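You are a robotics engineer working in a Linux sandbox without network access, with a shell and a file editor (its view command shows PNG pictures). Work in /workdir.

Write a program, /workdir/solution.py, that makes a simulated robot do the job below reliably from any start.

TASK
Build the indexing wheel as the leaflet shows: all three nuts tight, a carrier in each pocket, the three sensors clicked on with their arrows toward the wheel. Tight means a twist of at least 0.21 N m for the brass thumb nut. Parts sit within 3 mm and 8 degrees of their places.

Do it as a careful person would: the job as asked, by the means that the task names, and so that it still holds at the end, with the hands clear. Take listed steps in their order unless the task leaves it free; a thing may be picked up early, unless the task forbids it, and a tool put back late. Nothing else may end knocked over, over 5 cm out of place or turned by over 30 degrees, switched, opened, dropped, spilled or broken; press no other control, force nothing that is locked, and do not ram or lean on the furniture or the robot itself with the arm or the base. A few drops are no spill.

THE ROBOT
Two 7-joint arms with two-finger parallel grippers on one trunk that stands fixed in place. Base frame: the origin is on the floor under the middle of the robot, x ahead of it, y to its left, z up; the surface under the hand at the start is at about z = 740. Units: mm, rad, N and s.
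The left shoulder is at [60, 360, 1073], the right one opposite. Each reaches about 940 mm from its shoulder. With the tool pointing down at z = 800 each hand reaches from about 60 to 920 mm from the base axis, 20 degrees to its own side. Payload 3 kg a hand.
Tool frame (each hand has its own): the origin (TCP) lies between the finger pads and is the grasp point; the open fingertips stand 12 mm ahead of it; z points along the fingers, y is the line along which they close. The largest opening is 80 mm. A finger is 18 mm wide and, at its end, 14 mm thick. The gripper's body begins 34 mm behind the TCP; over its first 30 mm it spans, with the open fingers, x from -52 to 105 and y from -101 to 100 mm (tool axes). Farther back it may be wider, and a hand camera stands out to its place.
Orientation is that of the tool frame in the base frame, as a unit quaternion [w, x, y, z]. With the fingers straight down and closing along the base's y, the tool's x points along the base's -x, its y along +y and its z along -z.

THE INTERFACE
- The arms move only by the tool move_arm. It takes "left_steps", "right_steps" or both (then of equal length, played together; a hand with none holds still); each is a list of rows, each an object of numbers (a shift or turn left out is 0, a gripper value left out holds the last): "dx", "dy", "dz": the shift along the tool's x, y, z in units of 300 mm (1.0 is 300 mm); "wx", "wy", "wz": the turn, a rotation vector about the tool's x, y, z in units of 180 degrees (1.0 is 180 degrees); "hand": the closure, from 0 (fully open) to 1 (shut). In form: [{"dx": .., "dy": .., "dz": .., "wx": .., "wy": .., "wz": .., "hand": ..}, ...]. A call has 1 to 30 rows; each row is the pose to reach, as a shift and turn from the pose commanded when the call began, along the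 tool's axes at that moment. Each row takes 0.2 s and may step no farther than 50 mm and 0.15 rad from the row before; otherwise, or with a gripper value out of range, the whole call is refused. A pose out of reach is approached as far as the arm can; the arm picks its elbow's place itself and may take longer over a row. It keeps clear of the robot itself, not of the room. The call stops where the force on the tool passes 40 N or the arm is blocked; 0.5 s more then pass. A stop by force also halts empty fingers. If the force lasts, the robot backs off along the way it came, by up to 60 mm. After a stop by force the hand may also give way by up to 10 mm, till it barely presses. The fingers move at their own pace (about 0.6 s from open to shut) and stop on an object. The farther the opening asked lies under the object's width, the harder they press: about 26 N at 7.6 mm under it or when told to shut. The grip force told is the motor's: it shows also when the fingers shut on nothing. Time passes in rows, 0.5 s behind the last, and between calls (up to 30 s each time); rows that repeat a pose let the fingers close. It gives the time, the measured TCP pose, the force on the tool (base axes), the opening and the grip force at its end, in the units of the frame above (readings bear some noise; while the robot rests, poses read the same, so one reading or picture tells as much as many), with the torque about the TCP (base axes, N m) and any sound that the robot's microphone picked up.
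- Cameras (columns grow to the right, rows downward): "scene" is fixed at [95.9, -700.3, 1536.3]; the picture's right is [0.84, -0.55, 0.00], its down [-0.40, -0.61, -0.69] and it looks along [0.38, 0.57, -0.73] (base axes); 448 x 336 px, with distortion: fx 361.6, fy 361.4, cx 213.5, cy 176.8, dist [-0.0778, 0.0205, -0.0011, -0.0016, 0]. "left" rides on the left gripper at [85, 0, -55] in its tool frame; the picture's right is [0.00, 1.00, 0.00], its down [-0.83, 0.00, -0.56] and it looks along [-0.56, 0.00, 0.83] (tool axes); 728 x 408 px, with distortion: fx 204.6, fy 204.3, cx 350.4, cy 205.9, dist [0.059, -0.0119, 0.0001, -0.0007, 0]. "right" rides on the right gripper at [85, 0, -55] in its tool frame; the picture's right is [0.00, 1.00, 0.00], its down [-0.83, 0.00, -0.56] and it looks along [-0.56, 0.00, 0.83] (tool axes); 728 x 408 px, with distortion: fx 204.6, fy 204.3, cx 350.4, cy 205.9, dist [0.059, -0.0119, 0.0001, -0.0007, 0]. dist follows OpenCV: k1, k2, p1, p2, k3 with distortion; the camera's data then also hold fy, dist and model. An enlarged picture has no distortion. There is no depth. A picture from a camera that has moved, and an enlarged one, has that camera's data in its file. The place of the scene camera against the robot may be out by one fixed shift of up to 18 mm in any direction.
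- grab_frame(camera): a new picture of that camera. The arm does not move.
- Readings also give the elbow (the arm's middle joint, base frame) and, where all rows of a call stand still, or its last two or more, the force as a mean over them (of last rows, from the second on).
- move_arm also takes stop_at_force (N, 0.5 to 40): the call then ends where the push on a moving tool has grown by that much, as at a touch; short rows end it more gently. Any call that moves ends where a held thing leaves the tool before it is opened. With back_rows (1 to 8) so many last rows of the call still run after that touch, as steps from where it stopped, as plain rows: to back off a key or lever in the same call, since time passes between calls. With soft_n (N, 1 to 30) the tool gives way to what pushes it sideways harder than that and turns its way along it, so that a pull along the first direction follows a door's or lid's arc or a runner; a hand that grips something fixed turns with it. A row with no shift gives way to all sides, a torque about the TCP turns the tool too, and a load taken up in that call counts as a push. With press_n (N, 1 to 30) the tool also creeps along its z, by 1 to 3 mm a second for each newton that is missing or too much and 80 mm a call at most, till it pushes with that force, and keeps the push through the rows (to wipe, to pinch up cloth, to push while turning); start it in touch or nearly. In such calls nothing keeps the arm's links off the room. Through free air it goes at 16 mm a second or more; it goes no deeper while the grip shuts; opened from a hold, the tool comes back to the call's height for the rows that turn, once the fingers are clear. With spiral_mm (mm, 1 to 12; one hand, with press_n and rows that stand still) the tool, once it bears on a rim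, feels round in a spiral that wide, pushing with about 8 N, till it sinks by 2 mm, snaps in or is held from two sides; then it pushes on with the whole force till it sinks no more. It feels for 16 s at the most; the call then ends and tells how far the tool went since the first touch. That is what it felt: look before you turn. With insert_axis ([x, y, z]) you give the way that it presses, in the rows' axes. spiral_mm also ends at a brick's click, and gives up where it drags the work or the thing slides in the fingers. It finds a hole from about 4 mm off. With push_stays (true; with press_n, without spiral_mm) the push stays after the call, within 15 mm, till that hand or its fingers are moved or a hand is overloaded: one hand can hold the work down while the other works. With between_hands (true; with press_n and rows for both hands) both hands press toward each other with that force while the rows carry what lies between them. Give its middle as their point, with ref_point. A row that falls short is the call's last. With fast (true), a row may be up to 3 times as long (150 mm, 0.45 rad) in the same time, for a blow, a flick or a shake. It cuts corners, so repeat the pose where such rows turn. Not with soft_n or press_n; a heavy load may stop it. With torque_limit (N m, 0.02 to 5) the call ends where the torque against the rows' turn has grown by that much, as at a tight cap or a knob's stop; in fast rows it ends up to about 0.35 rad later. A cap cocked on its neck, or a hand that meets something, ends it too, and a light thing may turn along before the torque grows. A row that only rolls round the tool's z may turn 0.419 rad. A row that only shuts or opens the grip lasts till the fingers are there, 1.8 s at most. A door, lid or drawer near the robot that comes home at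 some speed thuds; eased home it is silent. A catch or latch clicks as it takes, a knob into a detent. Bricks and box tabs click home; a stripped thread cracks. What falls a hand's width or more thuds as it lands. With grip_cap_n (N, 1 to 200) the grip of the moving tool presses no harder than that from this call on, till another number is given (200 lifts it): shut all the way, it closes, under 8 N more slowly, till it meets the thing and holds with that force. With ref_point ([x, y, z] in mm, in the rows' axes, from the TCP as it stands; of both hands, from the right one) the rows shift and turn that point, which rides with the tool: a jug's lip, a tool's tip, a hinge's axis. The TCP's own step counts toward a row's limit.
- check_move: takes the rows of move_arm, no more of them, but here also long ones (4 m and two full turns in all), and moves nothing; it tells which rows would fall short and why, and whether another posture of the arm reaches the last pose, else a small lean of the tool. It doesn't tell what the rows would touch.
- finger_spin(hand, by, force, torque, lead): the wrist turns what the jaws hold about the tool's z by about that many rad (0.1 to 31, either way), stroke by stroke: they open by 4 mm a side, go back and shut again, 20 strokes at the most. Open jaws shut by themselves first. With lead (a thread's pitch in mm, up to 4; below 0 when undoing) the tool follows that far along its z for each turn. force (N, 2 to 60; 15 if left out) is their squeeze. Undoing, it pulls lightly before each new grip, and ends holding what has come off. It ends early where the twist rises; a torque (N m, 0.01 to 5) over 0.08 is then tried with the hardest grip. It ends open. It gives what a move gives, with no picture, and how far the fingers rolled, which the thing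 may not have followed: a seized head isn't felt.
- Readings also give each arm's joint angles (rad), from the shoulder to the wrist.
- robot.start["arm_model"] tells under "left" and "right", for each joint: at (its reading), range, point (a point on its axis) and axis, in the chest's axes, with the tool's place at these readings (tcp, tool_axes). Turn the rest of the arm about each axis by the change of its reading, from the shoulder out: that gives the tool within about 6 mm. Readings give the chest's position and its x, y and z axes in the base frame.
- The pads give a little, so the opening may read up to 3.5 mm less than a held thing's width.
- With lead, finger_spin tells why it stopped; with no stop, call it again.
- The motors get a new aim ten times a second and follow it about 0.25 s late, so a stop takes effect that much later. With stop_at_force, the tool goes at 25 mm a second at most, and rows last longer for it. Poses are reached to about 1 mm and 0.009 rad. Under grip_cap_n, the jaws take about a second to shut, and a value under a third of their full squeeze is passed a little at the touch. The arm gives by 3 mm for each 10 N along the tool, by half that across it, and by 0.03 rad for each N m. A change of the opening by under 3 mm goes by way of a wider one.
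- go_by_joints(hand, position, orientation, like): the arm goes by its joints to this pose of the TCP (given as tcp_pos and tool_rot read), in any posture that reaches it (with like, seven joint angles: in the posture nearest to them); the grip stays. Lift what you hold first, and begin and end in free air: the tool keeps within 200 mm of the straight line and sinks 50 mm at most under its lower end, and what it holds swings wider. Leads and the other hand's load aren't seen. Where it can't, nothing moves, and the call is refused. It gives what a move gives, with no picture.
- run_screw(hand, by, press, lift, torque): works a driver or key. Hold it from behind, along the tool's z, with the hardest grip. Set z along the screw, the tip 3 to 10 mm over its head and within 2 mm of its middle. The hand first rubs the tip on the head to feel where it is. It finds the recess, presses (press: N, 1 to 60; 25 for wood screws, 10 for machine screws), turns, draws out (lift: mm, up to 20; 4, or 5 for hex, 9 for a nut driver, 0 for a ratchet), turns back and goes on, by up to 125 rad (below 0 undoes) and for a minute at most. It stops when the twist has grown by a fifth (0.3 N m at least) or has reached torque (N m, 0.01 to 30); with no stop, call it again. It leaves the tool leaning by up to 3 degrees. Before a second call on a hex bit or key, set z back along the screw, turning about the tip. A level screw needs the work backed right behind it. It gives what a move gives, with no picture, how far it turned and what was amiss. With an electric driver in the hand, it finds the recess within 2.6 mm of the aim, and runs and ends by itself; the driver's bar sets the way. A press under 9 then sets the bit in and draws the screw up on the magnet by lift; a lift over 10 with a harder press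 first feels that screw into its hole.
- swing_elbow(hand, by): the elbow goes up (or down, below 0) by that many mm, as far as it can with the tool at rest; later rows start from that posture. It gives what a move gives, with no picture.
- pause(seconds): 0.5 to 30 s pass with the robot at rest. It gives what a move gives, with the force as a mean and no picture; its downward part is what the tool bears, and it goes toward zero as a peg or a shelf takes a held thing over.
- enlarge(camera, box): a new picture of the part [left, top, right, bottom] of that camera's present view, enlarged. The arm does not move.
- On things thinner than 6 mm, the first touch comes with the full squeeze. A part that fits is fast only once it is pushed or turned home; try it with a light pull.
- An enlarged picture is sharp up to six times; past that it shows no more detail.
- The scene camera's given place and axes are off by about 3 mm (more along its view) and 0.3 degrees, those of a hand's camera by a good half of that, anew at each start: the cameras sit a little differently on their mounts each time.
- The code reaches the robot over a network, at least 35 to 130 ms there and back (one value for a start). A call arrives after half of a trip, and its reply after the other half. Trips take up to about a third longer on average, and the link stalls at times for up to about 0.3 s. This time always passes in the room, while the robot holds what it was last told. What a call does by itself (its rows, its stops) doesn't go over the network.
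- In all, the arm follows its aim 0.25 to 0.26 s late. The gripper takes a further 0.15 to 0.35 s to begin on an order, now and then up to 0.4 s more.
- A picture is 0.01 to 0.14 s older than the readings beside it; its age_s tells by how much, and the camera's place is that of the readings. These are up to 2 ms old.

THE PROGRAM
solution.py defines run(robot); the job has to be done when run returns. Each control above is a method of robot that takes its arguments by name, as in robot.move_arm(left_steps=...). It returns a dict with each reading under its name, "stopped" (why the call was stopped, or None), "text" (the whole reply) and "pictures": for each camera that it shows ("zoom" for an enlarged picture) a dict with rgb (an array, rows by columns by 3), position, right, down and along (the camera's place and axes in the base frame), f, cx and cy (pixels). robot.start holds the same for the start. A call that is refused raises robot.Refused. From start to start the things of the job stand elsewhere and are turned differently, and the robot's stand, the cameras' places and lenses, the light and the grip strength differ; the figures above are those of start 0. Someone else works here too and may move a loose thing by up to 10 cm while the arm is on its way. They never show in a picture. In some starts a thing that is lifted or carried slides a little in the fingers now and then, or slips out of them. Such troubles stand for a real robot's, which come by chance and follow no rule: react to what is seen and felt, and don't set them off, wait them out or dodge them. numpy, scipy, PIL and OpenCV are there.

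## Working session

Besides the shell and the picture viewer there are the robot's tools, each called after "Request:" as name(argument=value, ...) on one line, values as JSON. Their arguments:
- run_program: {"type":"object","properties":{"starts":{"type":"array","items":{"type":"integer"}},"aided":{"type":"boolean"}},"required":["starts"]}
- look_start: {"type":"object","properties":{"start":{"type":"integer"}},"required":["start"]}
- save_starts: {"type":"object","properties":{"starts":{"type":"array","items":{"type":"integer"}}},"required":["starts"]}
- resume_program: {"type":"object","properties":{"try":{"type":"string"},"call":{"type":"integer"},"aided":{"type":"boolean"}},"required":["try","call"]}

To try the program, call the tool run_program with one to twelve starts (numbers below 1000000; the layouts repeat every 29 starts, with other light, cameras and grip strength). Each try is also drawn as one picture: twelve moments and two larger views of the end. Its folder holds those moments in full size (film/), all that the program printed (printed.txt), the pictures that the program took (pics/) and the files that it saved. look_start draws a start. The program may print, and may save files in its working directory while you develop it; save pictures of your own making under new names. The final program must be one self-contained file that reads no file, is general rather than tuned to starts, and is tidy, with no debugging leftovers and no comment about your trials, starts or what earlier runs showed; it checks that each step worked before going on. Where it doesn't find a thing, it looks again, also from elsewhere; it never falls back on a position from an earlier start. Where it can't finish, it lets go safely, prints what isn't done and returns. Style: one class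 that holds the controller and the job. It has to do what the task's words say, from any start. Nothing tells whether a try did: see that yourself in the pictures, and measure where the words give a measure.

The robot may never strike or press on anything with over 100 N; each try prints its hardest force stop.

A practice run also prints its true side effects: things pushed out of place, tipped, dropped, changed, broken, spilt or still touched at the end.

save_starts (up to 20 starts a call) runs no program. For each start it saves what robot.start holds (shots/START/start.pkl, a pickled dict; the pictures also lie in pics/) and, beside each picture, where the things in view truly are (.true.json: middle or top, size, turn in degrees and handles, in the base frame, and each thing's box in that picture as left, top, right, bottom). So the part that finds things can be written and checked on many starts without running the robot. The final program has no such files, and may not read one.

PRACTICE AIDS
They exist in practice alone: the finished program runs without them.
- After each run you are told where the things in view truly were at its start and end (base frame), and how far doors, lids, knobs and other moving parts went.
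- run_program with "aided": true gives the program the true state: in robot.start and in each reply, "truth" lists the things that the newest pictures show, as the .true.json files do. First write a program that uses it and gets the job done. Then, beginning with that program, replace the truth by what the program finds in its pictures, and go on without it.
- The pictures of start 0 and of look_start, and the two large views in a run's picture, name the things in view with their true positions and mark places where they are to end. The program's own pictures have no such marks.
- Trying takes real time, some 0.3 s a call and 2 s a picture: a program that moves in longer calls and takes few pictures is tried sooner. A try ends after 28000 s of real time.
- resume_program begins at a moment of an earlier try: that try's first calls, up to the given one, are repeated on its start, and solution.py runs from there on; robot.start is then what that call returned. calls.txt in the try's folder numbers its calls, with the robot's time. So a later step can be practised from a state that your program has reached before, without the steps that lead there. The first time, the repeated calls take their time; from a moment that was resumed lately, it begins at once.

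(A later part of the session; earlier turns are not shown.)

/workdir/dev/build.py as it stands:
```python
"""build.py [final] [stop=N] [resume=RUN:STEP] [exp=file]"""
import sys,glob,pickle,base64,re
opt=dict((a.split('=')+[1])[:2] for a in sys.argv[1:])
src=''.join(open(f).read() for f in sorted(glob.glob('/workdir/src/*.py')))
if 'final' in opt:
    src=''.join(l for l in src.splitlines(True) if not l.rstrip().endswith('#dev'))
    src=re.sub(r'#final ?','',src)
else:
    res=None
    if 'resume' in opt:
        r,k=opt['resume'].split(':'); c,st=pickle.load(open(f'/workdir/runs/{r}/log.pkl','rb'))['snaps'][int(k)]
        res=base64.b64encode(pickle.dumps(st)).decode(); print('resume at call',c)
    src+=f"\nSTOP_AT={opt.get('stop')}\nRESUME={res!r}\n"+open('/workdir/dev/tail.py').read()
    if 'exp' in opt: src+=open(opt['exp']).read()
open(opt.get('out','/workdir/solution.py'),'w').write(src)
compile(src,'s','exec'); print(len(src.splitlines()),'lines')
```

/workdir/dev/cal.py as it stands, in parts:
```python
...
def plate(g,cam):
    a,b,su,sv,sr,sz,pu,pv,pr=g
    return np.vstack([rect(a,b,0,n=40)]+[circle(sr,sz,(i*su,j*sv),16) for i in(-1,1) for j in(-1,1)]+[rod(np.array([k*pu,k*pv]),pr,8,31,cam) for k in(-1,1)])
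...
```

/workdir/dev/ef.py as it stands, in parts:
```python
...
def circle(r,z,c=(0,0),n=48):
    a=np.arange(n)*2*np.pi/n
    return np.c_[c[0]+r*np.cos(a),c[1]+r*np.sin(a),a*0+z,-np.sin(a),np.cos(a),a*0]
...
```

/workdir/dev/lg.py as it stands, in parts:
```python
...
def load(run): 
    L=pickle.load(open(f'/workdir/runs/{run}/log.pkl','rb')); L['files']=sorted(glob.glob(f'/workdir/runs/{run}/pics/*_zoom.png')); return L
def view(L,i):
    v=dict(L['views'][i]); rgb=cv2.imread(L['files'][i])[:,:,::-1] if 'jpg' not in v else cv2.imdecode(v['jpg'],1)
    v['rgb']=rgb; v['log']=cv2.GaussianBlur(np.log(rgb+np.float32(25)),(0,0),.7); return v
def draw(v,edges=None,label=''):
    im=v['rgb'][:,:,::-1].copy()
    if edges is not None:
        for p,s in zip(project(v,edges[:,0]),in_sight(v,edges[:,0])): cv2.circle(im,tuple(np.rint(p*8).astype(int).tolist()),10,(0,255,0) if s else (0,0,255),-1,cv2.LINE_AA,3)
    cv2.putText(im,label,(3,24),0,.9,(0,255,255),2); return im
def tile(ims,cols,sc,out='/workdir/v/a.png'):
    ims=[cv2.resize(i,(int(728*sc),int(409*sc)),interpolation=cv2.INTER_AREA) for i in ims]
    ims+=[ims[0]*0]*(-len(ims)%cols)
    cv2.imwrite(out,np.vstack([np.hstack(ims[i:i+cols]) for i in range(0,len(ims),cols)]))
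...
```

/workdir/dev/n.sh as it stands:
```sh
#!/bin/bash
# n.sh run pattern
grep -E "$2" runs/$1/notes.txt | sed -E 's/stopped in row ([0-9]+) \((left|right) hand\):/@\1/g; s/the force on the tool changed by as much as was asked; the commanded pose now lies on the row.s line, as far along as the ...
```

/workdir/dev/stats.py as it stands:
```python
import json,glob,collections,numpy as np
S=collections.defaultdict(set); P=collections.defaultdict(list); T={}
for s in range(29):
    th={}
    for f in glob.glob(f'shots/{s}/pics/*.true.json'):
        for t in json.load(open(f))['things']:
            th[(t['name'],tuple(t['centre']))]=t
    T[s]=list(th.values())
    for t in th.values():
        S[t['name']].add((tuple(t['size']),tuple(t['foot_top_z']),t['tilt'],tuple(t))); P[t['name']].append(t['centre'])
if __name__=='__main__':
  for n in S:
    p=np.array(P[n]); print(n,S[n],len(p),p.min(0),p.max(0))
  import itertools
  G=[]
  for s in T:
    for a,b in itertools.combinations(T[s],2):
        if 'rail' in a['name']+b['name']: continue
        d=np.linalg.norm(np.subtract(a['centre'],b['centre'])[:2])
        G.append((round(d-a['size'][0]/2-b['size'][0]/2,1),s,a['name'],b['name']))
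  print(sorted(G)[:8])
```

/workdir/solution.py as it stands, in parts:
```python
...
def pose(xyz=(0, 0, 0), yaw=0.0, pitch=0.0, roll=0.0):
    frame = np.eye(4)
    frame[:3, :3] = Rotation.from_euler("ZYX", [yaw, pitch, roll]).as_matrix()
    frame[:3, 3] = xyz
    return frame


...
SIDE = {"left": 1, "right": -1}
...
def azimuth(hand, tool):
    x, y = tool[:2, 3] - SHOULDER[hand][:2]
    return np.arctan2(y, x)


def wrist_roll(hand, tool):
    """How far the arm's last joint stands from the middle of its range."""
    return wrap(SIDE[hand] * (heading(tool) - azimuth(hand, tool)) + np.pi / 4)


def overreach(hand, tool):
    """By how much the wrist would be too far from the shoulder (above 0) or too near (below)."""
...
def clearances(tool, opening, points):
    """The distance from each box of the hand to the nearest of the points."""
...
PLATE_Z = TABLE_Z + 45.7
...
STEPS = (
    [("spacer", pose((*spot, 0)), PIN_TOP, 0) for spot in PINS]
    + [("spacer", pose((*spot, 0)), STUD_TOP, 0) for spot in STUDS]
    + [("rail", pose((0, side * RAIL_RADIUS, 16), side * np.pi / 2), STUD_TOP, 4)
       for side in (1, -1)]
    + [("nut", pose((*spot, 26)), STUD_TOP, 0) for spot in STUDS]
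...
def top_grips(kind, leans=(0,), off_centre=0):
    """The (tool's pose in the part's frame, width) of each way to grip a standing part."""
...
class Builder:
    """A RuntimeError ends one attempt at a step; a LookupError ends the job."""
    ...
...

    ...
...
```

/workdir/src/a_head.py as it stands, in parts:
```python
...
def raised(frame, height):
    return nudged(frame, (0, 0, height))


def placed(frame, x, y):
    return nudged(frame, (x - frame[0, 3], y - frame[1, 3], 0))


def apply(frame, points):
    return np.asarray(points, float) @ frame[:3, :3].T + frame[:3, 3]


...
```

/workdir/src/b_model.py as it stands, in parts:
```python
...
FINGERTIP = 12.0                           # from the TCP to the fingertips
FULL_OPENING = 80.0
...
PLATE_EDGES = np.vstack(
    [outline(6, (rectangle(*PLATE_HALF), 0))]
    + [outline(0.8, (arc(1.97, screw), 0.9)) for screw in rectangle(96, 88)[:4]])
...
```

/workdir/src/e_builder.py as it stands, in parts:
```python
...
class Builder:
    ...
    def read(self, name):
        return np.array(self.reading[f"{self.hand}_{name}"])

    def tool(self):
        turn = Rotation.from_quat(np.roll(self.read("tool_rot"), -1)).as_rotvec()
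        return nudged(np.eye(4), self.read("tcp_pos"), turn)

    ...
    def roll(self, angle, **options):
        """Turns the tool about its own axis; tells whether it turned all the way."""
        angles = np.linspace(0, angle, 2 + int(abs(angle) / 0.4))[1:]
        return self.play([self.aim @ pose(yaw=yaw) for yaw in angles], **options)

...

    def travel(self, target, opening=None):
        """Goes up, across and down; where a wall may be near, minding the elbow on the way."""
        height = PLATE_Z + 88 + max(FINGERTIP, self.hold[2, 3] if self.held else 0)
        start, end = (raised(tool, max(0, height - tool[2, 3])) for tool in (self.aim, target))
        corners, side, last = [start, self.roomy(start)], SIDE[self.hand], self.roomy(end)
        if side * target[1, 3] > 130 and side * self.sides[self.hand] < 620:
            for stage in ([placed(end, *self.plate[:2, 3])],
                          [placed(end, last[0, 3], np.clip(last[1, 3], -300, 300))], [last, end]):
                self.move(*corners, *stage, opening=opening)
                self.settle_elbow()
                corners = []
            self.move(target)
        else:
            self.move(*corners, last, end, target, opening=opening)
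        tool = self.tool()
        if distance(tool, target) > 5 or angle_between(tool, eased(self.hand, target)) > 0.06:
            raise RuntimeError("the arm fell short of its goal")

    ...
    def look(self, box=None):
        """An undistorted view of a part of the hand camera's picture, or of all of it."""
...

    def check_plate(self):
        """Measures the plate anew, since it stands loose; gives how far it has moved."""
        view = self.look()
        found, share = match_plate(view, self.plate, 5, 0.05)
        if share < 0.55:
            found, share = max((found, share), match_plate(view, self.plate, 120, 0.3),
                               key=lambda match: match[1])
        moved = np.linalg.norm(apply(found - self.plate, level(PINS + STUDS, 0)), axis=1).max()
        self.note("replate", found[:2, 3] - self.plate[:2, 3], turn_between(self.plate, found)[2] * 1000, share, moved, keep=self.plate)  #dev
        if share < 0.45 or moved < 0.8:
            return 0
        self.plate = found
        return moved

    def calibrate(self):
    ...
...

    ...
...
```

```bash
            views.append(self.look((130, 10, 570, 256)))
        return views

    def find_surroundings(self, views):
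        """Finds the leaflet behind the plate and the two sides of the table."""
        def agreement(edges, places):
            seen = [in_sight(view, edges[:, 0] + places.mean(0)) for view in views]
            return sum((sweep(view, edges[part], places, 1.5) * part.sum()
                        for view, part in zip(views, seen) if part.sum() > 5), np.zeros(len(places)))

        x, y = self.plate[:2, 3]
        places = lattice(x + np.arange(150, 300, 3), y + np.arange(-90, 90, 3), [TABLE_Z])
        yaws = np.arange(-10, 11) * 0.02
        scores = np.array([agreement(apply(pose(yaw=yaw), LEAFLET_EDGES[::2]), places)
                           for yaw in yaws])
        turn, place = np.unravel_index(scores.argmax(), scores.shape)
        self.leaflet = pose(places[place], yaws[turn])
        line = strokes(level([(-200, 0), (400, 0)], 0), 10)
        for hand, side in SIDE.items():
            places = lattice([x], side * np.arange(440, 720, 2), [TABLE_Z])
            scores = agreement(line, places)
            self.sides[hand] = places[scores.argmax() if scores.max() > 20 else -1, 1] + 10 * side
        self.note("around", self.leaflet[:2, 3] - (x, y), yaws[turn], *self.sides.values())  #dev

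    def take_stock(self, views):
        """Renews the list of loose parts wherever these views show the table."""
        places = lattice(self.plate[0, 3] + np.arange(-250, 400, 1.5),
                         np.arange(self.sides["right"], self.sides["left"], 1.5), [TABLE_Z])
        kinds = dict.fromkeys(step[0] for step in STEPS[len(self.fitted):])
        found = find_parts(views, kinds, places, self.hidden)
        for kind, place in self.loose:
            face = apply(place, KINDS[kind]["face"])
            shown = any((in_sight(view, face) & ~self.hidden(view, face)).all() for view in views)
            if not shown and all(distance(place, other) > 17 for _, other in found):
                found.append((kind, place))
        self.loose = found
        self.note("stock", len(found), [(k, p[:2, 3].round().tolist()) for k, p in found])  #dev

    def survey(self):
        self.use("right")
        wide, views = self.find_plate(), []
        for hand in ("right", "left"):
            self.use(hand)
            self.calibrate()
            views += self.scan()
        self.find_surroundings(views + [wide])
        self.take_stock(views)

    def look_around(self, spot):
        self.travel(overlook(self.hand, *spot), FULL_OPENING)
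        return [self.look_at(level(arc(140, spot, corners=9), TABLE_Z), 10)]

    def missing(self, kind):
        """How many parts of the kind are still needed but not known to be anywhere."""
        return (sum(step[0] == kind for step in STEPS[len(self.fitted):])
                - sum(other == kind for other, _ in self.loose))

    def search(self, kind):
        """Looks for a part where it may have gone, then all over the table."""
        for spot in self.trail:
            self.take_stock(self.look_around(spot))
            if self.missing(kind) <= 0:
                return
        for hand in sorted(SIDE, key=lambda hand: hand != self.hand):
            self.use(hand)
            self.take_stock(self.scan())
            if self.missing(kind) <= 0:
                return
        if all(other != kind for other, _ in self.loose):
            raise LookupError(f"no {kind} is to be seen")

    # ---------------------------------------------------------------------------- planning

    def obstacles(self, without):
        """Points on everything but the part whose pose is `without`."""
        parts = self.loose + [(kind, self.plate @ place) for kind, place in self.fitted]
        return np.vstack([surroundings(self.leaflet, self.sides), apply(self.plate, PLATE_SURFACE)]
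                         + [apply(place, SURFACES[kind]) for kind, place in parts
                            if place is not without])

    def plan(self, part, grips, goals):
        """The easiest (effort, hand, grip, width, goal) that takes the part to one of the goals."""
        obstacles = self.obstacles(part)
        at_part, at_goal = (obstacles[np.linalg.norm(obstacles[:, :2] - place[:2, 3], axis=1) < 280]
                            for place in (part, goals[0]))
        picks = []
        for hand, (grip, width) in itertools.product(SIDE, grips):
            tool = part @ grip
            setbacks = sum(2 + 3 * (hand == other) + 5 * (angle_between(tool, earlier) < 0.4)
                           for other, earlier in self.tried if distance(tool, earlier) < 15)
            picks.append((effort(hand, tool, width + 12, at_part) + 0.4 * (hand != self.hand)
                          + setbacks + np.linalg.norm(grip[:2, 3]) / 10, hand, grip, width))
        best = (np.inf,)
        for picking, hand, grip, width in sorted(picks, key=lambda pick: pick[0]):
            if picking + 1.5 >= best[0]:
                break
            for goal in goals:
                turn = abs(wrist_roll(hand, goal @ grip) - wrist_roll(hand, part @ grip))
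                total = picking + effort(hand, goal @ grip, width + 6, at_goal) + 0.1 * turn
                if total < best[0]:
                    best = (total, hand, grip, width, goal)
        return best

    def free_spot(self, near):
        """Poses, turned every way, at the roomiest spot on the same side of the plate."""
        x, y = self.plate[:2, 3]
        side = 1 if near[1, 3] > y else -1
        spots = lattice(np.arange(435, x + 90, 15), y + side * np.arange(170, 380, 15), [TABLE_Z])
        room, _ = KDTree(self.obstacles(near)[:, :2]).query(spots[:, :2])
        return [pose(spots[room.argmax()], yaw) for yaw in np.radians(range(0, 360, 15))]

    # ---------------------------------------------------------------------------- handling

    def pick(self, kind, part, hand, grip, width):
        """Grips the part, after a look to see where exactly it now stands."""
        self.use(hand)
        self.tried.append((hand, part @ grip))
        self.trail = [part[:2, 3]]
        self.travel(raised(part @ grip, 55), width + 12)
        found, share = refine([self.look_at_part(kind, part, 14)], kind, part, 3)
        self.note("pick", kind, hand, part[:2, 3], found[:2, 3] - part[:2, 3], share, keep=(kind, part))  #dev
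        if share < 0.55 or distance(found, part) > 8:
            raise RuntimeError(f"the {kind} is no longer where it was")
        if not self.feel(found @ grip, 4, 6):
            raise RuntimeError(f"something keeps the fingers from the {kind}")
        tool = self.tool()
        held = self.grip(0)
        self.note("grip", float(held), width, tool[:3, 3] - (found @ grip)[:3, 3])  #dev
        if not width - 7 < held < width + 2.5:
            self.grip(width + 12)
            raise RuntimeError(f"the fingers missed the {kind}")
        self.loose = [entry for entry in self.loose if entry[1] is not part]
        self.held, self.hold = kind, np.linalg.inv(tool) @ found
        self.hold[1, 3] -= (self.hold @ grip)[1, 3]
        expected, self.squint = self.hold @ grip, np.zeros(3)
        if self.measure_hold():
            self.squint = np.clip((self.hold @ grip - expected)[:3, 3], -1.2, 1.2)
            self.hold = nudged(self.hold, -self.squint)

    def measure_hold(self):
        """Looks how the part sits in the fingers; tells whether that could be seen."""
        view = self.look_at_part(self.held, self.tool() @ self.hold, 10)
        hold, share = match_hold(view, self.held, nudged(self.hold, self.squint))
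        self.note("hold", hold[:3, 3] - self.squint - self.hold[:3, 3], Rotation.from_matrix(hold[:3, :3] @ self.hold[:3, :3].T).as_rotvec() * 1000, share, keep=(self.held, self.hold))  #dev
        if share > 0.55:
            self.hold = nudged(hold, -self.squint)
        return share > 0.55

    def release(self, opening):
        self.held = None
        self.grip(opening)

    def set_down(self, goal):
        """Puts the held part on the table."""
        target = goal @ np.linalg.inv(self.hold)
        self.travel(raised(target, 40))
        self.trail = [goal[:2, 3]]
        self.feel(raised(target, -2), 3, 4)
        self.release(self.read("width") + 12)

    def put_aside(self):
        """Puts the held part on the table, turned so that it is easiest for the arm."""
        obstacles, grip = self.obstacles(None), np.linalg.inv(self.hold)
        self.set_down(min(self.free_spot(pose(SHOULDER[self.hand])), key=lambda goal: effort(
            self.hand, raised(goal @ grip, 5), self.read("width") + 12, obstacles)))

    def relay(self, kind, part):
        """Moves a part that can't be taken straight to its place to where there is room."""
        plan = self.plan(part, top_grips(kind, np.arange(-3, 4) * 0.15, 40), self.free_spot(part))
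        if plan[0] == np.inf:
            raise RuntimeError(f"no hand can get at the {kind}")
        self.note("RELAY", kind, plan[1], plan[0], plan[4][:2, 3], np.arccos(-plan[2][2, 2]))  #dev
        self.pick(kind, part, *plan[1:4])
        self.set_down(plan[4])

    def lower(self, goal, clear, searching):
        """Feels the held part down to the goal from `clear` mm over it; tells whether it went on."""
        leeway = {"nut": 10.5, "sensor": 1.2, "scanner": 1.2}.get(self.held, 4)
        target = goal @ np.linalg.inv(self.hold)
        if not self.feel(raised(target, clear + 2), 4, 4):
            return False
        self.note("above", self.tool()[:3, 3] - raised(target, clear + 2)[:3, 3])  #dev
        if self.feel(raised(target, max(clear - 8, 0)), 1.5, 6):
            self.feel(raised(target, -0.8), 3.5, 7)
        short = self.tool()[2, 3] - target[2, 3]
        self.note("lower", self.tool()[:3, 3] - target[:3, 3], self.read("contact_force"), self.reading["stopped"])  #dev
        if short > leeway and searching:
            self.play([self.aim] * 2, press_n=8, spiral_mm=3)
            self.note("SPIRAL", self.tool()[:3, 3] - target[:3, 3], self.read("contact_force"), remarks(self.reading))  #dev
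            self.move(raised(placed(self.aim, *target[:2, 3]), 1))
        self.measure_hold()
        miss = np.linalg.inv(goal) @ self.tool() @ self.hold
        self.note("miss", miss[:3, 3], miss[:2, 2] * 1000)  #dev
        return apply(miss, KINDS[self.held]["edges"][:, 0] * (1, 1, 0))[:, 2].max() < leeway + 2

    def clicked(self):
        """Presses the held sensor home, and tells whether it then stands a light pull."""
        home = self.aim
        self.feel(raised(home, -8), 1, 12)
        self.note("press", self.tool()[:3, 3] - home[:3, 3], self.read("contact_force"), self.reading["stopped"])  #dev
        home = self.tool()
        self.feel(raised(home, 5), 0.6, 3)
        self.note("pull", self.tool()[:3, 3] - home[:3, 3], self.read("contact_force"), self.reading["stopped"])  #dev
        if self.tool()[2, 3] > home[2, 3] + 2:
            return False
        self.feel(raised(home, -5), 1, 8)
        return True

    def insert(self, place, entry):
        """Brings the held part to its place on the plate, over something `entry` mm high."""
        clear = entry - place[2, 3]
        for attempt in range(4):
            self.travel(raised(self.plate @ place @ np.linalg.inv(self.hold), clear + 14))
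            if self.check_plate() > 5:
                continue
            if not self.measure_hold() or self.hold[2, 2] > -np.cos(0.2):
                raise RuntimeError(f"the {self.held} sits askew in the fingers")
            if self.lower(self.plate @ place, clear, searching=self.held != "rail" or attempt > 1):
                if self.held not in ("sensor", "scanner") or self.clicked():
                    return
            self.note("AGAIN")  #dev
            self.feel(raised(self.aim, 25), 4, 12)
        raise RuntimeError(f"the {self.held} would not go on")

    def snug(self):
        """Turns the held nut on in small steps, and gives the greatest steady twist."""
        twists, greatest = [0, 0], 0
        while len(twists) < 14 and greatest < 1.4 * TIGHT:
            self.roll(0.05)
            twists.append(self.read("wrist_torque")[2])
            greatest = max(greatest, np.median(twists[-3:]))
        self.note("snug", greatest, np.array(twists[2:]))  #dev
        return greatest

    def tighten(self, seat):
        """Screws the nut down by half turns; `seat` is where the TCP ends on the tight nut."""
        side, flat = SIDE[self.hand], np.pi / 6
        rise, yaw = self.aim[2, 3] - seat[2], heading(self.aim)
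        yaw += flat * round(wrap(azimuth(self.hand, self.aim) + np.pi * (2 - side) / 4 - yaw) / flat)
        for stroke in range(30):
            self.release(40)
            start = tool_pose(seat + (0, 0, max(0.5, rise - stroke * PITCH / 2)), yaw)
            self.roll(side * (wrist_roll(self.hand, self.aim) - wrist_roll(self.hand, start)))
            self.move(start)
            if self.grip(0) < 24:
                self.grip(40)
                raise RuntimeError("the nut came off its thread")
            if not self.roll(np.pi, torque_limit=0.2) and self.snug() > TIGHT:
                self.note("tight", stroke, rise, self.tool()[:3, 3] - seat)  #dev
                return
        raise LookupError("the nut turns without getting tight")

    def inspect(self, kind, place):
        """Looks, from more than one side if need be, whether the part sits in its place."""
        for turn in (0, 0.7, 0.7):
            if turn:
                self.roll(turn * SIDE[self.hand] * np.sign(wrist_roll(self.hand, self.aim) + 1.2))
                self.check_plate()
            goal = self.plate @ place
            found, share = refine([self.look_at_part(kind, goal, 12)], kind, goal, 2)
            self.note("inspect", found[:2, 3] - goal[:2, 3], turn_between(goal, found)[2], share, keep=(kind, goal))  #dev
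            if share > 0.5 and distance(found, goal) < 3:
                return
        raise RuntimeError(f"the {kind} is not in its place")

    # ----------------------------------------------------------------------------- the job

    def fit(self, kind, place, entry, slide):
        """One attempt at a step of the leaflet; tells whether the step is now done."""
        parts = [part for other, part in self.loose if other == kind]
        if not parts:
            return False
        goals = [self.plate @ place @ pose((0, 0, slide), yaw)
                 for yaw in np.radians(range(0, 360, KINDS[kind]["period"] or 15))]
        plan, part = min(((self.plan(part, top_grips(kind), goals), part) for part in parts),
                         key=lambda option: option[0][0])
        if plan[0] == np.inf:
            self.relay(kind, part)
            return False
        _, hand, grip, width, goal = plan
        self.note("plan", kind, hand, plan[0], heading(part @ grip), heading(goal @ grip))  #dev
        place = raised(np.linalg.inv(self.plate) @ goal, -slide)
        self.pick(kind, part, hand, grip, width)
        self.insert(raised(place, slide), entry)
        self.trail = [goal[:2, 3]]
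        if kind == "nut":
            self.tighten((self.plate @ place @ grip)[:3, 3])
        self.release(width + 6)
        self.withdraw()
        self.inspect(kind, place)
        self.fitted.append((kind, place))
        return True

    def clear_hand(self):
        if self.held:
            self.put_aside()
        self.withdraw()

    def complete(self, kind, *step):
        """Does a step of the leaflet, sorting out after each attempt that didn't finish it."""
        self.trail, self.tried = [], []
        trouble = f"the {kind} can't be taken to its place"
        for attempt in range(10):
            try:
                if attempt:
                    self.clear_hand()
                    self.search(kind)
                if self.fit(kind, *step):
                    return
            except (RuntimeError, self.robot.Refused) as error:
                trouble = str(error)
                self.note("TROUBLE", trouble, self.tool()[:3, 3])  #dev
        raise LookupError(trouble)

    def build(self):
        troubles = (LookupError, RuntimeError, self.robot.Refused)
        try:
            if self.leaflet is None:  #dev
                self.survey()  #dev
            #final self.survey()
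            for step in STEPS:
                if step is not STEPS[len(self.fitted)]: continue  #dev
                self.snapshot()  #dev
                self.complete(*step)
        except troubles as error:
            self.note("GAVEUP", traceback.format_exc()[-400:].replace("\n", "|"))  #dev
            print(f"Stopped: {error}. Not done:", ", ".join(s[0] for s in STEPS[len(self.fitted):]))
        for _ in range(3):
            try:
                self.clear_hand()
                return self.park()
            except troubles as error:
                print(f"The {self.hand} hand is not yet clear: {error}")


def run(robot):
    Builder(robot).build()
EOF
sed -i 's/^from scipy.spatial.transform import Rotation/from scipy.spatial import KDTree\nfrom scipy.spatial.transform import Rotation/' src/a_head.py
sed -i 's/^import pickle, time, traceback, base64, copy/import pickle, time, traceback, base64, copy, re/' dev/tail.py
sed -i 's/and "press_n" not in arguments))/and "press_n" not in arguments and "torque_limit" not in arguments) or "crack" in r)/' dev/tail.py
cat > dev/p1.py <<'EOF'
import sys,time,json,glob,pickle; sys.path.insert(0,'.'); sys.path.insert(0,'dev')
from solution import *
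for d in sys.argv[1:]:
    S=pickle.load(open(d+'/log.pkl','rb'))['snaps'][0][1]
    b=Builder.__new__(Builder); P=S['plate']['right'] if isinstance(S['plate'],dict) else S['plate']; P[2,3]=PLATE_Z
    b.plate=P; b.leaflet=S['leaflet']; b.sides=S['sides'] if isinstance(S['sides'],dict) else dict(right=S['sides'][0],left=S['sides'][1])
    b.fitted=[]; b.hand='left'; b.tried=[]; b.loose=S['loose']
    t0=time.time(); o=[]
    for kind,place,entry,slide in STEPS:
        parts=[p for k,p in b.loose if k==kind]
        goals=[P@place@pose((0,0,slide),yaw) for yaw in np.radians(range(0,360,KINDS[kind]["period"] or 15))]
        plan,part=min(((b.plan(p,top_grips(kind),goals),p) for p in parts),key=lambda o:o[0][0])
        if plan[0]==np.inf:
            r=b.plan(part,top_grips(kind,np.arange(-3,4)*.15,40),b.free_spot(part)); o.append(f'{kind[:4]}:RELAY{r[0]:.0f}{part[:2,3].round()}')
        else:
            _,h,g,w,G=plan
            o.append(f'{kind[:2]}:{h[0]}{plan[0]:.0f}/{clearances(part@g,w+12,b.obstacles(part)).min():.0f}/{clearances(G@g,w+6,b.obstacles(part)).min():.0f}')
        b.loose=[e for e in b.loose if e[1] is not part]; b.fitted.append((kind,place))
    print(d[-7:],round(time.time()-t0),' '.join(o),flush=True)
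EOF
python3 dev/build.py && python3 dev/p1.py runs/012_start*
```

```text
1238 lines
_start0 3 sp:l7/22/8 sp:r6/22/8 sp:r9/32/8 sp:r9/16/8 ra:l8/23/2 ra:r12/3/2 nu:l8/29/4 nu:l9/inf/4 ri:r9/17/2 wh:l9/43/2 wh:l6/30/9 co:l13/inf/2 nu:r10/54/5 ca:r13/inf/3 ca:r13/87/2 ca:r13/35/2 carr:RELAY5[ 339. -414.] se:r7/52/9 sens:RELAY10[ 680. -178.] sc:l7/7/18
_start1 4 sp:l7/15/8 sp:r6/18/8 sp:l8/14/8 sp:l9/27/8 ra:l12/3/2 ra:r13/3/2 nu:r8/25/4 nu:l8/40/4 ri:r10/15/2 wh:l9/45/2 wh:l7/46/9 co:l13/14/2 nu:r10/inf/5 ca:r12/74/2 ca:r12/18/2 ca:r13/40/2 ca:r13/30/2 se:l6/23/9 se:l7/40/9 sc:r5/inf/18
start10 7 sp:l7/15/8 sp:r6/21/8 sp:r8/21/8 sp:l11/4/8 ra:l8/30/2 rail:RELAYinf[ 655. -104.] nu:l9/21/4 nu:r9/inf/4 ri:l8/54/2 wh:l9/54/2 wh:l7/41/9 co:l14/51/2 nut:RELAY4[342. 399.] ca:r13/35/2 ca:r13/57/2 ca:r13/58/2 ca:r13/54/2 se:l6/16/9 se:r8/9/9 scan:RELAY10[667.   9.]
start12 7 sp:l7/29/8 sp:l7/13/8 sp:l9/33/8 sp:l13/3/8 ra:l9/33/2 ra:l13/3/2 nu:l9/26/4 nu:l9/40/4 ri:l10/24/2 wh:l10/70/2 wh:l8/52/9 co:l13/inf/2 nu:r10/40/5 ca:r13/48/2 ca:l13/48/2 ca:r13/49/2 ca:r14/32/2 se:r7/12/9 se:r12/1/9 sc:r6/inf/18
_start2 7 sp:l6/21/8 sp:l7/31/8 sp:r9/18/8 sp:r10/6/8 ra:r9/inf/2 ra:l11/6/2 nu:l8/20/4 nu:r10/64/4 ring:RELAY4[334. 398.] wh:l9/56/2 wh:l6/17/9 co:l14/28/2 nu:r13/4/5 ca:l12/21/2 ca:l13/33/2 ca:r12/39/2 ca:r13/37/2 se:r6/inf/9 se:r7/inf/9 sc:l5/29/14
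start20 7 sp:l7/48/8 sp:r7/20/8 sp:r9/16/8 sp:l11/4/8 ra:l13/3/2 rail:RELAY12[ 488. -126.] nu:l9/12/4 nu:l8/19/4 ri:l9/47/2 wh:l10/42/2 wh:l7/41/9 co:l13/85/2 nu:r9/54/5 ca:r13/31/2 ca:r14/34/2 ca:r14/26/2 ca:r14/84/2 se:r6/98/9 se:r7/83/9 sc:r7/16/18
start21 6 sp:l7/18/8 sp:r7/27/8 sp:r8/24/8 sp:l8/11/8 ra:l9/23/2 rail:RELAY9[329. -46.] nu:l8/40/4 nu:l8/40/4 ri:l8/inf/2 wh:l9/77/2 wh:l7/38/9 co:l13/13/2 nu:r10/18/5 ca:r13/38/2 ca:r13/34/2 ca:r13/46/2 ca:r14/55/2 se:r7/40/9 se:r7/inf/9 sc:r12/4/18
start26 6 sp:l6/15/8 sp:r6/21/8 sp:r8/22/8 sp:l12/3/8 ra:l10/17/2 ra:l15/3/2 nu:r10/18/4 nu:l17/3/4 ri:l8/42/2 wh:l9/24/2 wh:l7/14/9 co:l14/34/2 nut:RELAY7[408. 481.] ca:r13/64/2 ca:l13/35/2 ca:r13/40/2 ca:r13/inf/2 se:r7/70/9 sens:RELAY7[ 424. -119.] sc:r8/7/18
_start3 5 sp:l6/18/8 sp:r7/16/8 sp:l8/14/8 sp:r8/18/8 ra:l9/12/2 ra:r17/3/2 nu:r9/25/4 nu:l8/15/4 ri:l9/13/2 wh:l8/inf/2 wh:l7/32/9 co:l14/38/2 nu:l10/45/5 ca:r13/34/2 ca:l13/67/2 ca:r13/53/2 ca:r14/33/2 se:r6/42/9 se:r7/35/9 sc:r5/inf/18
_start4 4 sp:l7/19/8 sp:r7/16/8 sp:r9/19/8 sp:l8/13/8 ra:r9/32/2 ra:l14/3/2 nu:r10/10/4 nu:l11/6/4 ri:l8/33/2 wh:l10/28/2 wh:l7/18/9 co:l13/inf/2 nut:RELAY5[336. 416.] ca:r13/50/2 ca:r13/23/2 ca:r13/inf/2 ca:l13/16/3 se:r6/51/9 se:r7/32/9 sc:r5/inf/18
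_start5 5 sp:l7/17/8 sp:r7/22/8 sp:l8/15/8 sp:r9/16/8 ra:l8/32/2 rail:RELAY16[ 443. -141.] nu:l10/41/4 nu:r10/27/4 ri:l8/29/2 wh:l9/42/2 wh:l7/49/9 co:l13/23/2 nu:r11/inf/5 ca:r13/50/2 ca:l13/14/2 ca:r13/57/2 ca:r14/25/2 se:r6/inf/9 se:r6/22/9 sc:r5/71/18
_start7 6 sp:l7/22/8 sp:r7/16/8 sp:r8/14/8 sp:r9/22/8 ra:l8/47/2 ra:r14/3/2 nu:l10/36/4 nu:r10/38/4 ri:l8/17/2 wh:l9/22/2 wh:l7/14/9 co:l13/16/2 nu:l13/2/5 ca:r13/72/2 ca:r13/inf/2 ca:r13/56/2 ca:r13/15/2 se:r6/inf/9 se:r7/37/9 sc:l14/2/18
```

```bash
cd /workdir && cat > dev/p2.py <<'EOF'
import sys,time,json,glob,pickle; sys.path.insert(0,'.'); sys.path.insert(0,'dev')
from solution import *
from stats import T
print({s:(len(T[s]),[t['centre'][:2] for t in T[s] if 'base' in t['name']]) for s in T})
S=pickle.load(open('runs/012_start10/log.pkl','rb'))['snaps'][5][1]
P=S['plate']['right']; P[2,3]=PLATE_Z
b=Builder.__new__(Builder); b.plate=P; b.leaflet=S['leaflet']; b.sides=dict(right=S['sides'][0],left=S['sides'][1]); b.loose=S['loose']; b.fitted=[(s[0],s[1]) for s in STEPS[:5]]
O=b.obstacles(None); im=np.full((700,800,3),255,np.uint8)
for p in O:
    cv2.circle(im,(int(300-p[1]*1.5),int((880-p[0])*1.5)),1,(int(min(255,(p[2]-740)*2)),0,255-int(min(255,(p[2]-740)*2))),-1)
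cv2.imwrite('v/a.png',im)
part=[p for k,p in b.loose if k=='rail'][0]; O=b.obstacles(part)
R=[]
for h in SIDE:
  for g,w in top_grips('rail',np.arange(-3,4)*.15,40):
    t=part@g; o,s,_=-t[:3,2]@pose(yaw=azimuth(h,t))[:3,:3]
    R.append((round(clearances(t,w+12,O).min(),1),h,round(wrist_roll(h,t),2),round(o,2),round(s,2),round(overreach(h,t)),g[:2,3].round().tolist()))
for r in sorted(R)[::-1][:14]: print(r)
EOF
python3 dev/p2.py
```

```text
{0: (16, []), 1: (16, []), 2: (16, []), 3: (16, []), 4: (16, []), 5: (16, []), 6: (16, []), 7: (16, []), 8: (16, []), 9: (16, []), 10: (16, []), 11: (16, []), 12: (16, []), 13: (16, []), 14: (16, []), 15: (16, []), 16: (16, []), 17: (16, []), 18: (16, []), 19: (16, []), 20: (16, []), 21: (16, []), 22: (16, []), 23: (16, []), 24: (16, []), 25: (16, []), 26: (16, []), 27: (16, []), 28: (16, [])}
(np.float64(0.0), 'right', np.float64(3.09), np.float64(0.29), np.float64(0.32), 0, [-7.0, -33.0])
(np.float64(0.0), 'right', np.float64(3.09), np.float64(0.2), np.float64(0.22), 0, [-7.0, -33.0])
(np.float64(0.0), 'right', np.float64(3.09), np.float64(0.1), np.float64(0.11), 0, [-7.0, -33.0])
(np.float64(0.0), 'right', np.float64(3.09), np.float64(0.0), np.float64(0.0), 0, [-7.0, -33.0])
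(np.float64(0.0), 'right', np.float64(3.09), np.float64(-0.1), np.float64(-0.11), 0, [-7.0, -33.0])
(np.float64(0.0), 'right', np.float64(3.09), np.float64(-0.2), np.float64(-0.22), 0, [-7.0, -33.0])
(np.float64(0.0), 'right', np.float64(3.09), np.float64(-0.29), np.float64(-0.32), 0, [-7.0, -33.0])
(np.float64(0.0), 'right', np.float64(2.86), np.float64(0.21), np.float64(0.38), 0, [-2.0, -17.0])
(np.float64(0.0), 'right', np.float64(2.86), np.float64(0.14), np.float64(0.26), 0, [-2.0, -17.0])
(np.float64(0.0), 'right', np.float64(2.86), np.float64(0.07), np.float64(0.13), 0, [-2.0, -17.0])
(np.float64(0.0), 'right', np.float64(2.86), np.float64(0.0), np.float64(0.0), 0, [-2.0, -17.0])
(np.float64(0.0), 'right', np.float64(2.86), np.float64(-0.07), np.float64(-0.13), 0, [-2.0, -17.0])
(np.float64(0.0), 'right', np.float64(2.86), np.float64(-0.14), np.float64(-0.26), 0, [-2.0, -17.0])
(np.float64(0.0), 'right', np.float64(2.86), np.float64(-0.21), np.float64(-0.38), 0, [-2.0, -17.0])
```

View /workdir/v/a.png

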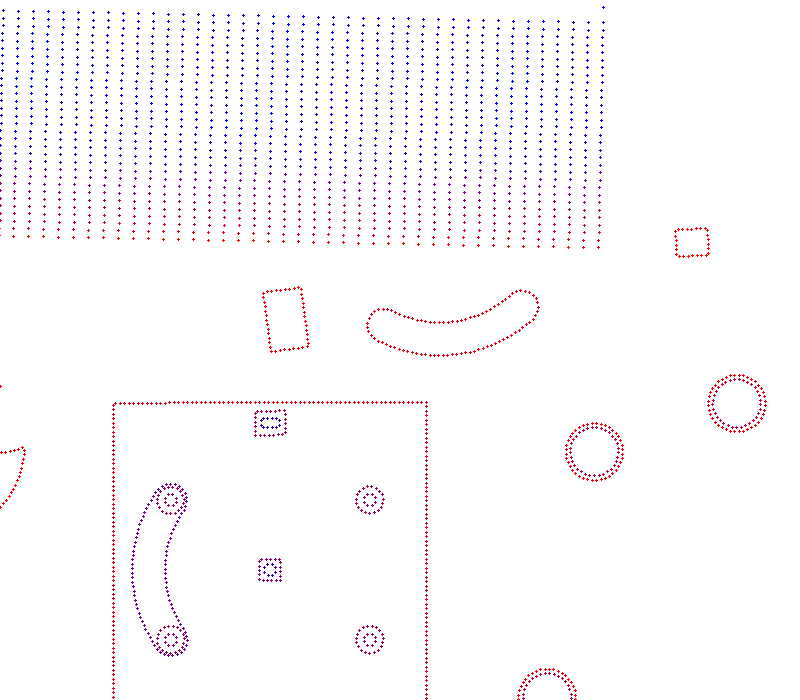

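```bash
cd /workdir && python3 - <<'EOF'
p='/workdir/src/c_kinds.py'; s=open(p).read()
s+='''

def skew_grips(kind):
    """Grips at a slant to the part's sides, which swing it round as the fingers shut."""
    grips = [(grip @ pose(yaw=skew), (width + 18 * abs(np.sin(skew))) / np.cos(skew))
             for grip, width in top_grips(kind, off_centre=20) for skew in (-0.9, -0.5, 0.5, 0.9)]
    return [(grip, width) for grip, width in grips if width + 12 < FULL_OPENING]
'''
open(p,'w').write(s)
p='/workdir/src/e_builder.py'; s=open(p).read()
s=s.replace('''        plan = self.plan(part, top_grips(kind, np.arange(-3, 4) * 0.15, 40), self.free_spot(part))
        if plan[0] == np.inf:
''','''        goals = self.free_spot(part)
        plan = self.plan(part, top_grips(kind, np.arange(-3, 4) * 0.15, 40), goals)
        if plan[0] == np.inf:
            plan = self.plan(part, skew_grips(kind), goals)
        if plan[0] == np.inf:
''')
open(p,'w').write(s)
s=open('dev/p1.py').read()
s=s.replace("b.free_spot(part)); o.append","b.free_spot(part)); r=r if r[0]<np.inf else b.plan(part,skew_grips(kind),b.free_spot(part)); o.append")
open('dev/p1.py','w').write(s)
EOF
python3 dev/build.py stop=2 && python3 dev/p1.py runs/012_start10
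```

```text
1248 lines
start10 7 sp:l7/15/8 sp:r6/21/8 sp:r8/21/8 sp:l11/4/8 ra:l8/30/2 rail:RELAY7[ 655. -104.] nu:l9/21/4 nu:r9/inf/4 ri:l8/54/2 wh:l9/54/2 wh:l7/41/9 co:l14/51/2 nut:RELAY4[342. 399.] ca:r13/35/2 ca:r13/57/2 ca:r13/58/2 ca:r13/54/2 se:l6/16/9 se:r8/9/9 scan:RELAY10[667.   9.]
```

Request:
run_program(starts=[0])

```text
start 0: the program ran to its end; ended at 176 s after 124 calls; force stops 0; side effects: none; picture: runs/017_start0/film.png
truly, at the start (base frame, mm): white spacer middle [320.0, 278.0, 748.0], turned 74.0 degrees; white spacer middle [399.0, 444.0, 748.0], turned 84.0 degrees; white spacer middle [341.0, -154.0, 748.0], turned 139.0 degrees; white spacer middle [279.0, 319.0, 748.0], turned 119.0 degrees; curved guide rail middle [430.0, -167.0, 745.0], turned 139.0 degrees; curved guide rail middle [420.0, 260.0, 745.0], turned -176.0 degrees; green thrust ring middle [291.0, -59.0, 745.0], turned 26.0 degrees; purple star wheel middle [521.0, 226.0, 748.0], turned 175.0 degrees; purple star wheel middle [526.0, 417.0, 748.0], turned 37.0 degrees; steel clamp collar middle [398.0, 365.0, 744.0], turned -117.0 degrees; white test carrier middle [457.0, -285.0, 763.0], turned 7.0 degrees; white test carrier middle [340.0, -414.0, 763.0], turned -157.0 degrees; white test carrier middle [664.0, -369.0, 763.0], turned -152.0 degrees; white test carrier middle [510.0, -437.0, 763.0], turned -42.0 degrees; brass thumb nut middle [303.0, -224.0, 748.0], turned -178.0 degrees; brass thumb nut middle [318.0, 209.0, 748.0], turned -79.0 degrees
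truly, at the end (base frame, mm): white spacer middle [320.0, 278.0, 748.0], turned 74.0 degrees; white spacer middle [496.0, 87.0, 794.0], turned 23.0 degrees; white spacer middle [404.0, -47.0, 794.0], turned 128.0 degrees; white spacer middle [279.0, 319.0, 748.0], turned 119.0 degrees; curved guide rail middle [430.0, -167.0, 745.0], turned 139.0 degrees; curved guide rail middle [420.0, 260.0, 745.0], turned -176.0 degrees; green thrust ring middle [291.0, -59.0, 745.0], turned 26.0 degrees; purple star wheel middle [521.0, 226.0, 748.0], turned 175.0 degrees; purple star wheel middle [526.0, 417.0, 748.0], turned 37.0 degrees; steel clamp collar middle [398.0, 365.0, 744.0], turned -117.0 degrees; white test carrier middle [457.0, -285.0, 763.0], turned 7.0 degrees; white test carrier middle [340.0, -414.0, 763.0], turned -157.0 degrees; white test carrier middle [664.0, -369.0, 763.0], turned -152.0 degrees; white test carrier middle [510.0, -437.0, 763.0], turned -42.0 degrees; brass thumb nut middle [303.0, -224.0, 748.0], turned -178.0 degrees; brass thumb nut middle [318.0, 209.0, 748.0], turned -79.0 degrees
fitted 2 sim 176 real 233 ['#1SPIRAL']
```

```bash
cd /workdir && dev/n.sh 017_start0 . 200
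```

```text
c5 v0 #0 plate 0.98 [448.06 17.24]
c23 v6 #0 cal right [450.09 19.94] -2.21 [-1.85 1.62 -0.23] [-2.88 1.44 -0.09] 0.96
c59 v17 #0 cal left [450.16 19.86] 0.02 [-2.07 1.1 1.49] [-0.86 -3.1 3.75] 0.98
c75 v22 #0 around [192. 45.] 0.08 552.00 -678.00
c75 v22 #0 stock 20 [('spacer', [399.0, 444.0]), ('carrier', [339.0, -414.0]), ('carrier', [457.0, -285.0]), ('carrier', [510.0, -437.0]), ('spacer', [279.0, 320.0]), ('spacer', [320.0, 278.0]), ('whe
c75 v22 #0 plan spacer left 6.56 1.05 0.00
c77 v22 #0 settle 0.55 [0.34 0.22 0.38] [0.5 0.21 0.21] 275.80
c82 v23 #0 pick spacer left [399.35 444.5 ] [0.29 0.09] 1.00
c84 v23 #0 grip 16.20 17.92 [ 0.55 -0.68 0.7 ]
c86 v24 #0 hold [ 0.83 0.09 -0.75] [ 0.16 -2.07 -0. ] 1.00
c89 v25 #0 replate [-0.12 -0.03] 2.01 0.89 0.28
c91 v26 #0 hold [-0.01 0.02 0.02] [-0.68 1.03 -0. ] 1.00
c92 v26 #0 above [ 0.23 0.61 -0.53]
c94 v26 #0 lower [-0.17 0.51 -0.03] [-0.3 -0.8 -0.1] @8 TOUCH
c96 v27 #0 hold [-0.23 0.01 0.12] [-1.15 0.82 -0. ] 0.75
c96 v27 #0 miss [-0.29 0.42 -0.15] [-3.4 -1.76]
c100 v28 #0 inspect [-0.26 0.47] 0.00 0.67
c100 v28 #1 plan spacer right 6.40 1.05 0.79
c105 v29 #1 pick spacer right [ 340.74 -153.27] [-0.15 -0.22] 0.97
c107 v29 #1 grip 17.20 17.92 [ 0.2 -0.51 -0.1 ]
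c109 v30 #1 hold [ 0.22 0.02 -0.19] [-0.89 2.97 0. ] 0.89
c112 v31 #1 replate [-0.49 -1.66] 6.73 0.65 2.18
c114 v32 #1 hold [-0.1 0.02 0.23] [ 0.16 1.27 -0. ] 0.98
c115 v32 #1 above [-0.44 -0.4 0.57]
c116 v32 #1 lower [-0.24 0.1 34.17] [-0.1 -0.2 1. ] @4 TOUCH
c117 v32 #1 SPIRAL [0.16 2.4 0.07] [0.9 0.1 1. ] the right tool went since the first touch: [0.2, 2.1, -34.0] | @2 it sank and bears again, or is held from two sides
c120 v33 #1 hold [-0.22 0.01 0.04] [-0.7 2.85 0. ] 0.76
c120 v33 #1 miss [-0.08 1.51 0.93] [2.25 1.34]
c124 v34 #1 inspect [0.19 1.49] 0.00 0.76
```

```bash
cd /workdir && cat > dev/r1.py <<'EOF'
import sys; sys.path.insert(0,'dev')
from lg import *
L=load(sys.argv[1]); ims=[]
for n,i,P in L['keep']:
    if n=='replate' and (len(sys.argv)<3 or str(i) in sys.argv[2:]):
        v=view(L,i); ims.append(draw(v,apply(P,PLATE_EDGES),str(i))); print(v['f'],v['centre'],v['log'].shape)
tile(ims,1 if len(ims)<3 else 2,1.5 if len(ims)<3 else 1)
EOF
python3 dev/r1.py 017_start0
```

```text
212.8 [345.7 206.5] (409, 728, 3)
212.8 [345.7 206.5] (409, 728, 3)
```

View /workdir/v/a.png

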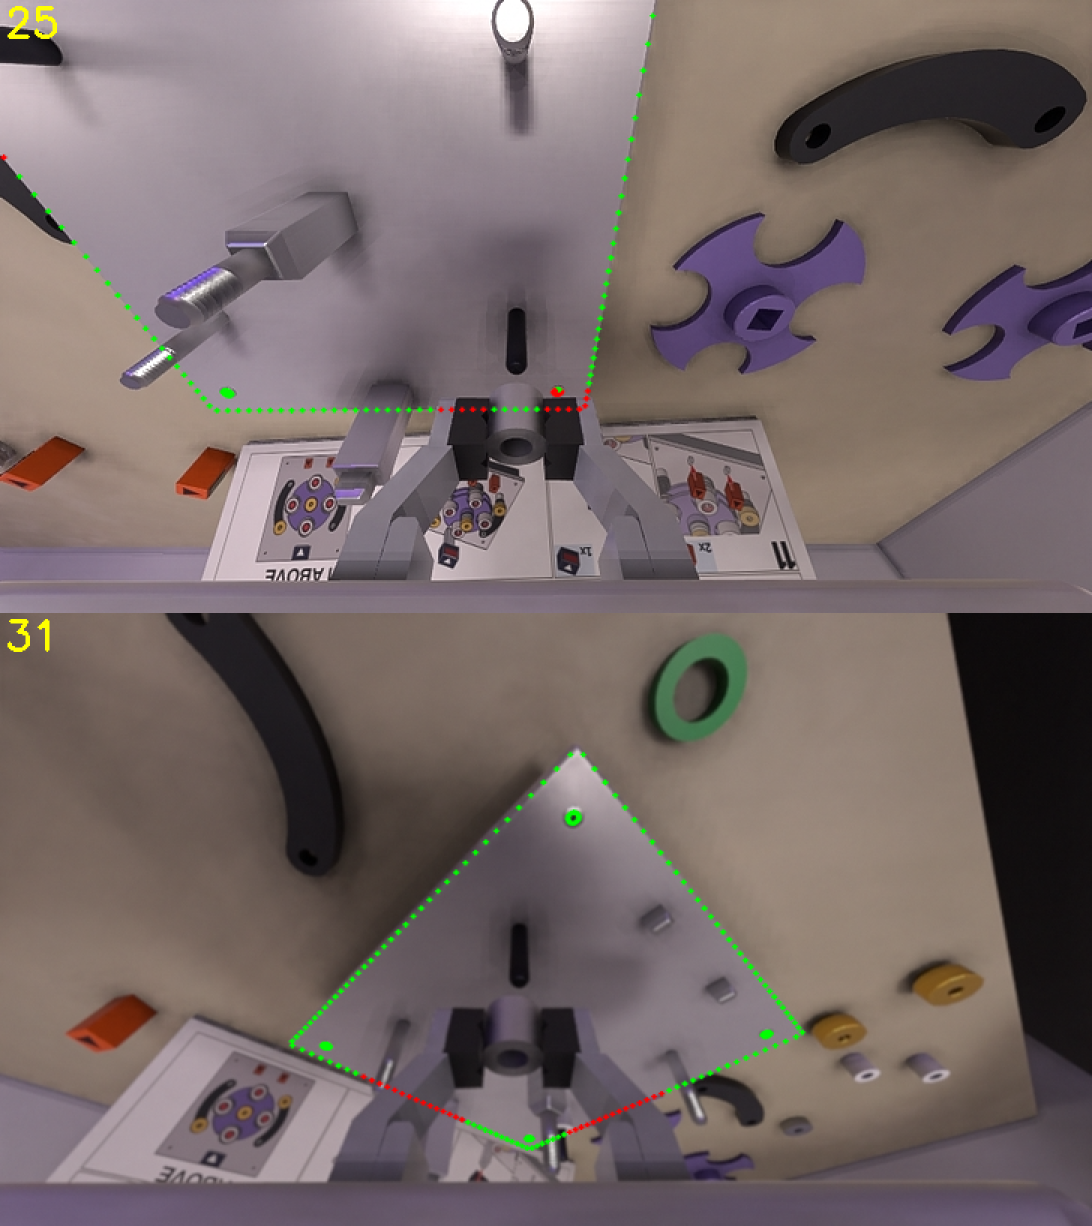

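```bash
cd /workdir && python3 - <<'EOF'
p='/workdir/src/e_builder.py'; s=open(p).read()
s=s.replace('''    def travel(self, target, opening=None):
        """Goes up, across and down; where a wall may be near, minding the elbow on the way."""
        height = PLATE_Z + 88 + max(FINGERTIP, self.hold[2, 3] if self.held else 0)
        start, end = (raised(tool, max(0, height - tool[2, 3])) for tool in (self.aim, target))
''','''    def aloft(self, tool):
        """The pose raised so far that the hand and its load pass over all that is on the plate."""
        height = PLATE_Z + 88 + max(FINGERTIP, self.hold[2, 3] if self.held else 0)
        return raised(tool, max(0, height - tool[2, 3]))

    def travel(self, target, opening=None):
        """Goes up, across and down; where a wall may be near, minding the elbow on the way."""
        start, end = self.aloft(self.aim), self.aloft(target)
''')
s=s.replace('''    def check_plate(self):
        """Measures the plate anew, since it stands loose; gives how far it has moved."""
        view = self.look()
''','''    def check_plate(self, tool):
        """Measures the plate anew, since it stands loose: from over its middle, turned as `tool`."""
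        self.travel(self.aloft(placed(tool, *self.plate[:2, 3])))
        view = self.look()
''')
s=s.replace('''        if share < 0.45 or moved < 0.8:
            return 0
        self.plate = found
        return moved
''','''        if share > 0.45 and moved > 0.8:
            self.plate = found
''')
s=s.replace('''            self.travel(raised(self.plate @ place @ np.linalg.inv(self.hold), clear + 14))
            if self.check_plate() > 5:
                continue
            if not self.measure_hold() or self.hold[2, 2] > -np.cos(0.2):
                raise RuntimeError(f"the {self.held} sits askew in the fingers")
''','''            self.check_plate(self.plate @ place @ np.linalg.inv(self.hold))
            self.travel(raised(self.plate @ place @ np.linalg.inv(self.hold), clear + 14))
            if not self.measure_hold() or self.hold[2, 2] > -np.cos(0.2):
                raise RuntimeError(f"the {self.held} sits askew in the fingers")
''')
s=s.replace('''        for turn in (0, 0.7, 0.7):
            if turn:
                self.roll(turn * SIDE[self.hand] * np.sign(wrist_roll(self.hand, self.aim) + 1.2))
                self.check_plate()
''','''        above = self.aim
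        for turn in np.copysign((0, 0.7, 1.4), SIDE[self.hand] * wrist_roll(self.hand, above)):
            if turn:
                self.check_plate(above)
                self.travel(above @ pose(yaw=turn))
''')
open(p,'w').write(s)
EOF
python3 dev/build.py
```

```text
1251 lines
```

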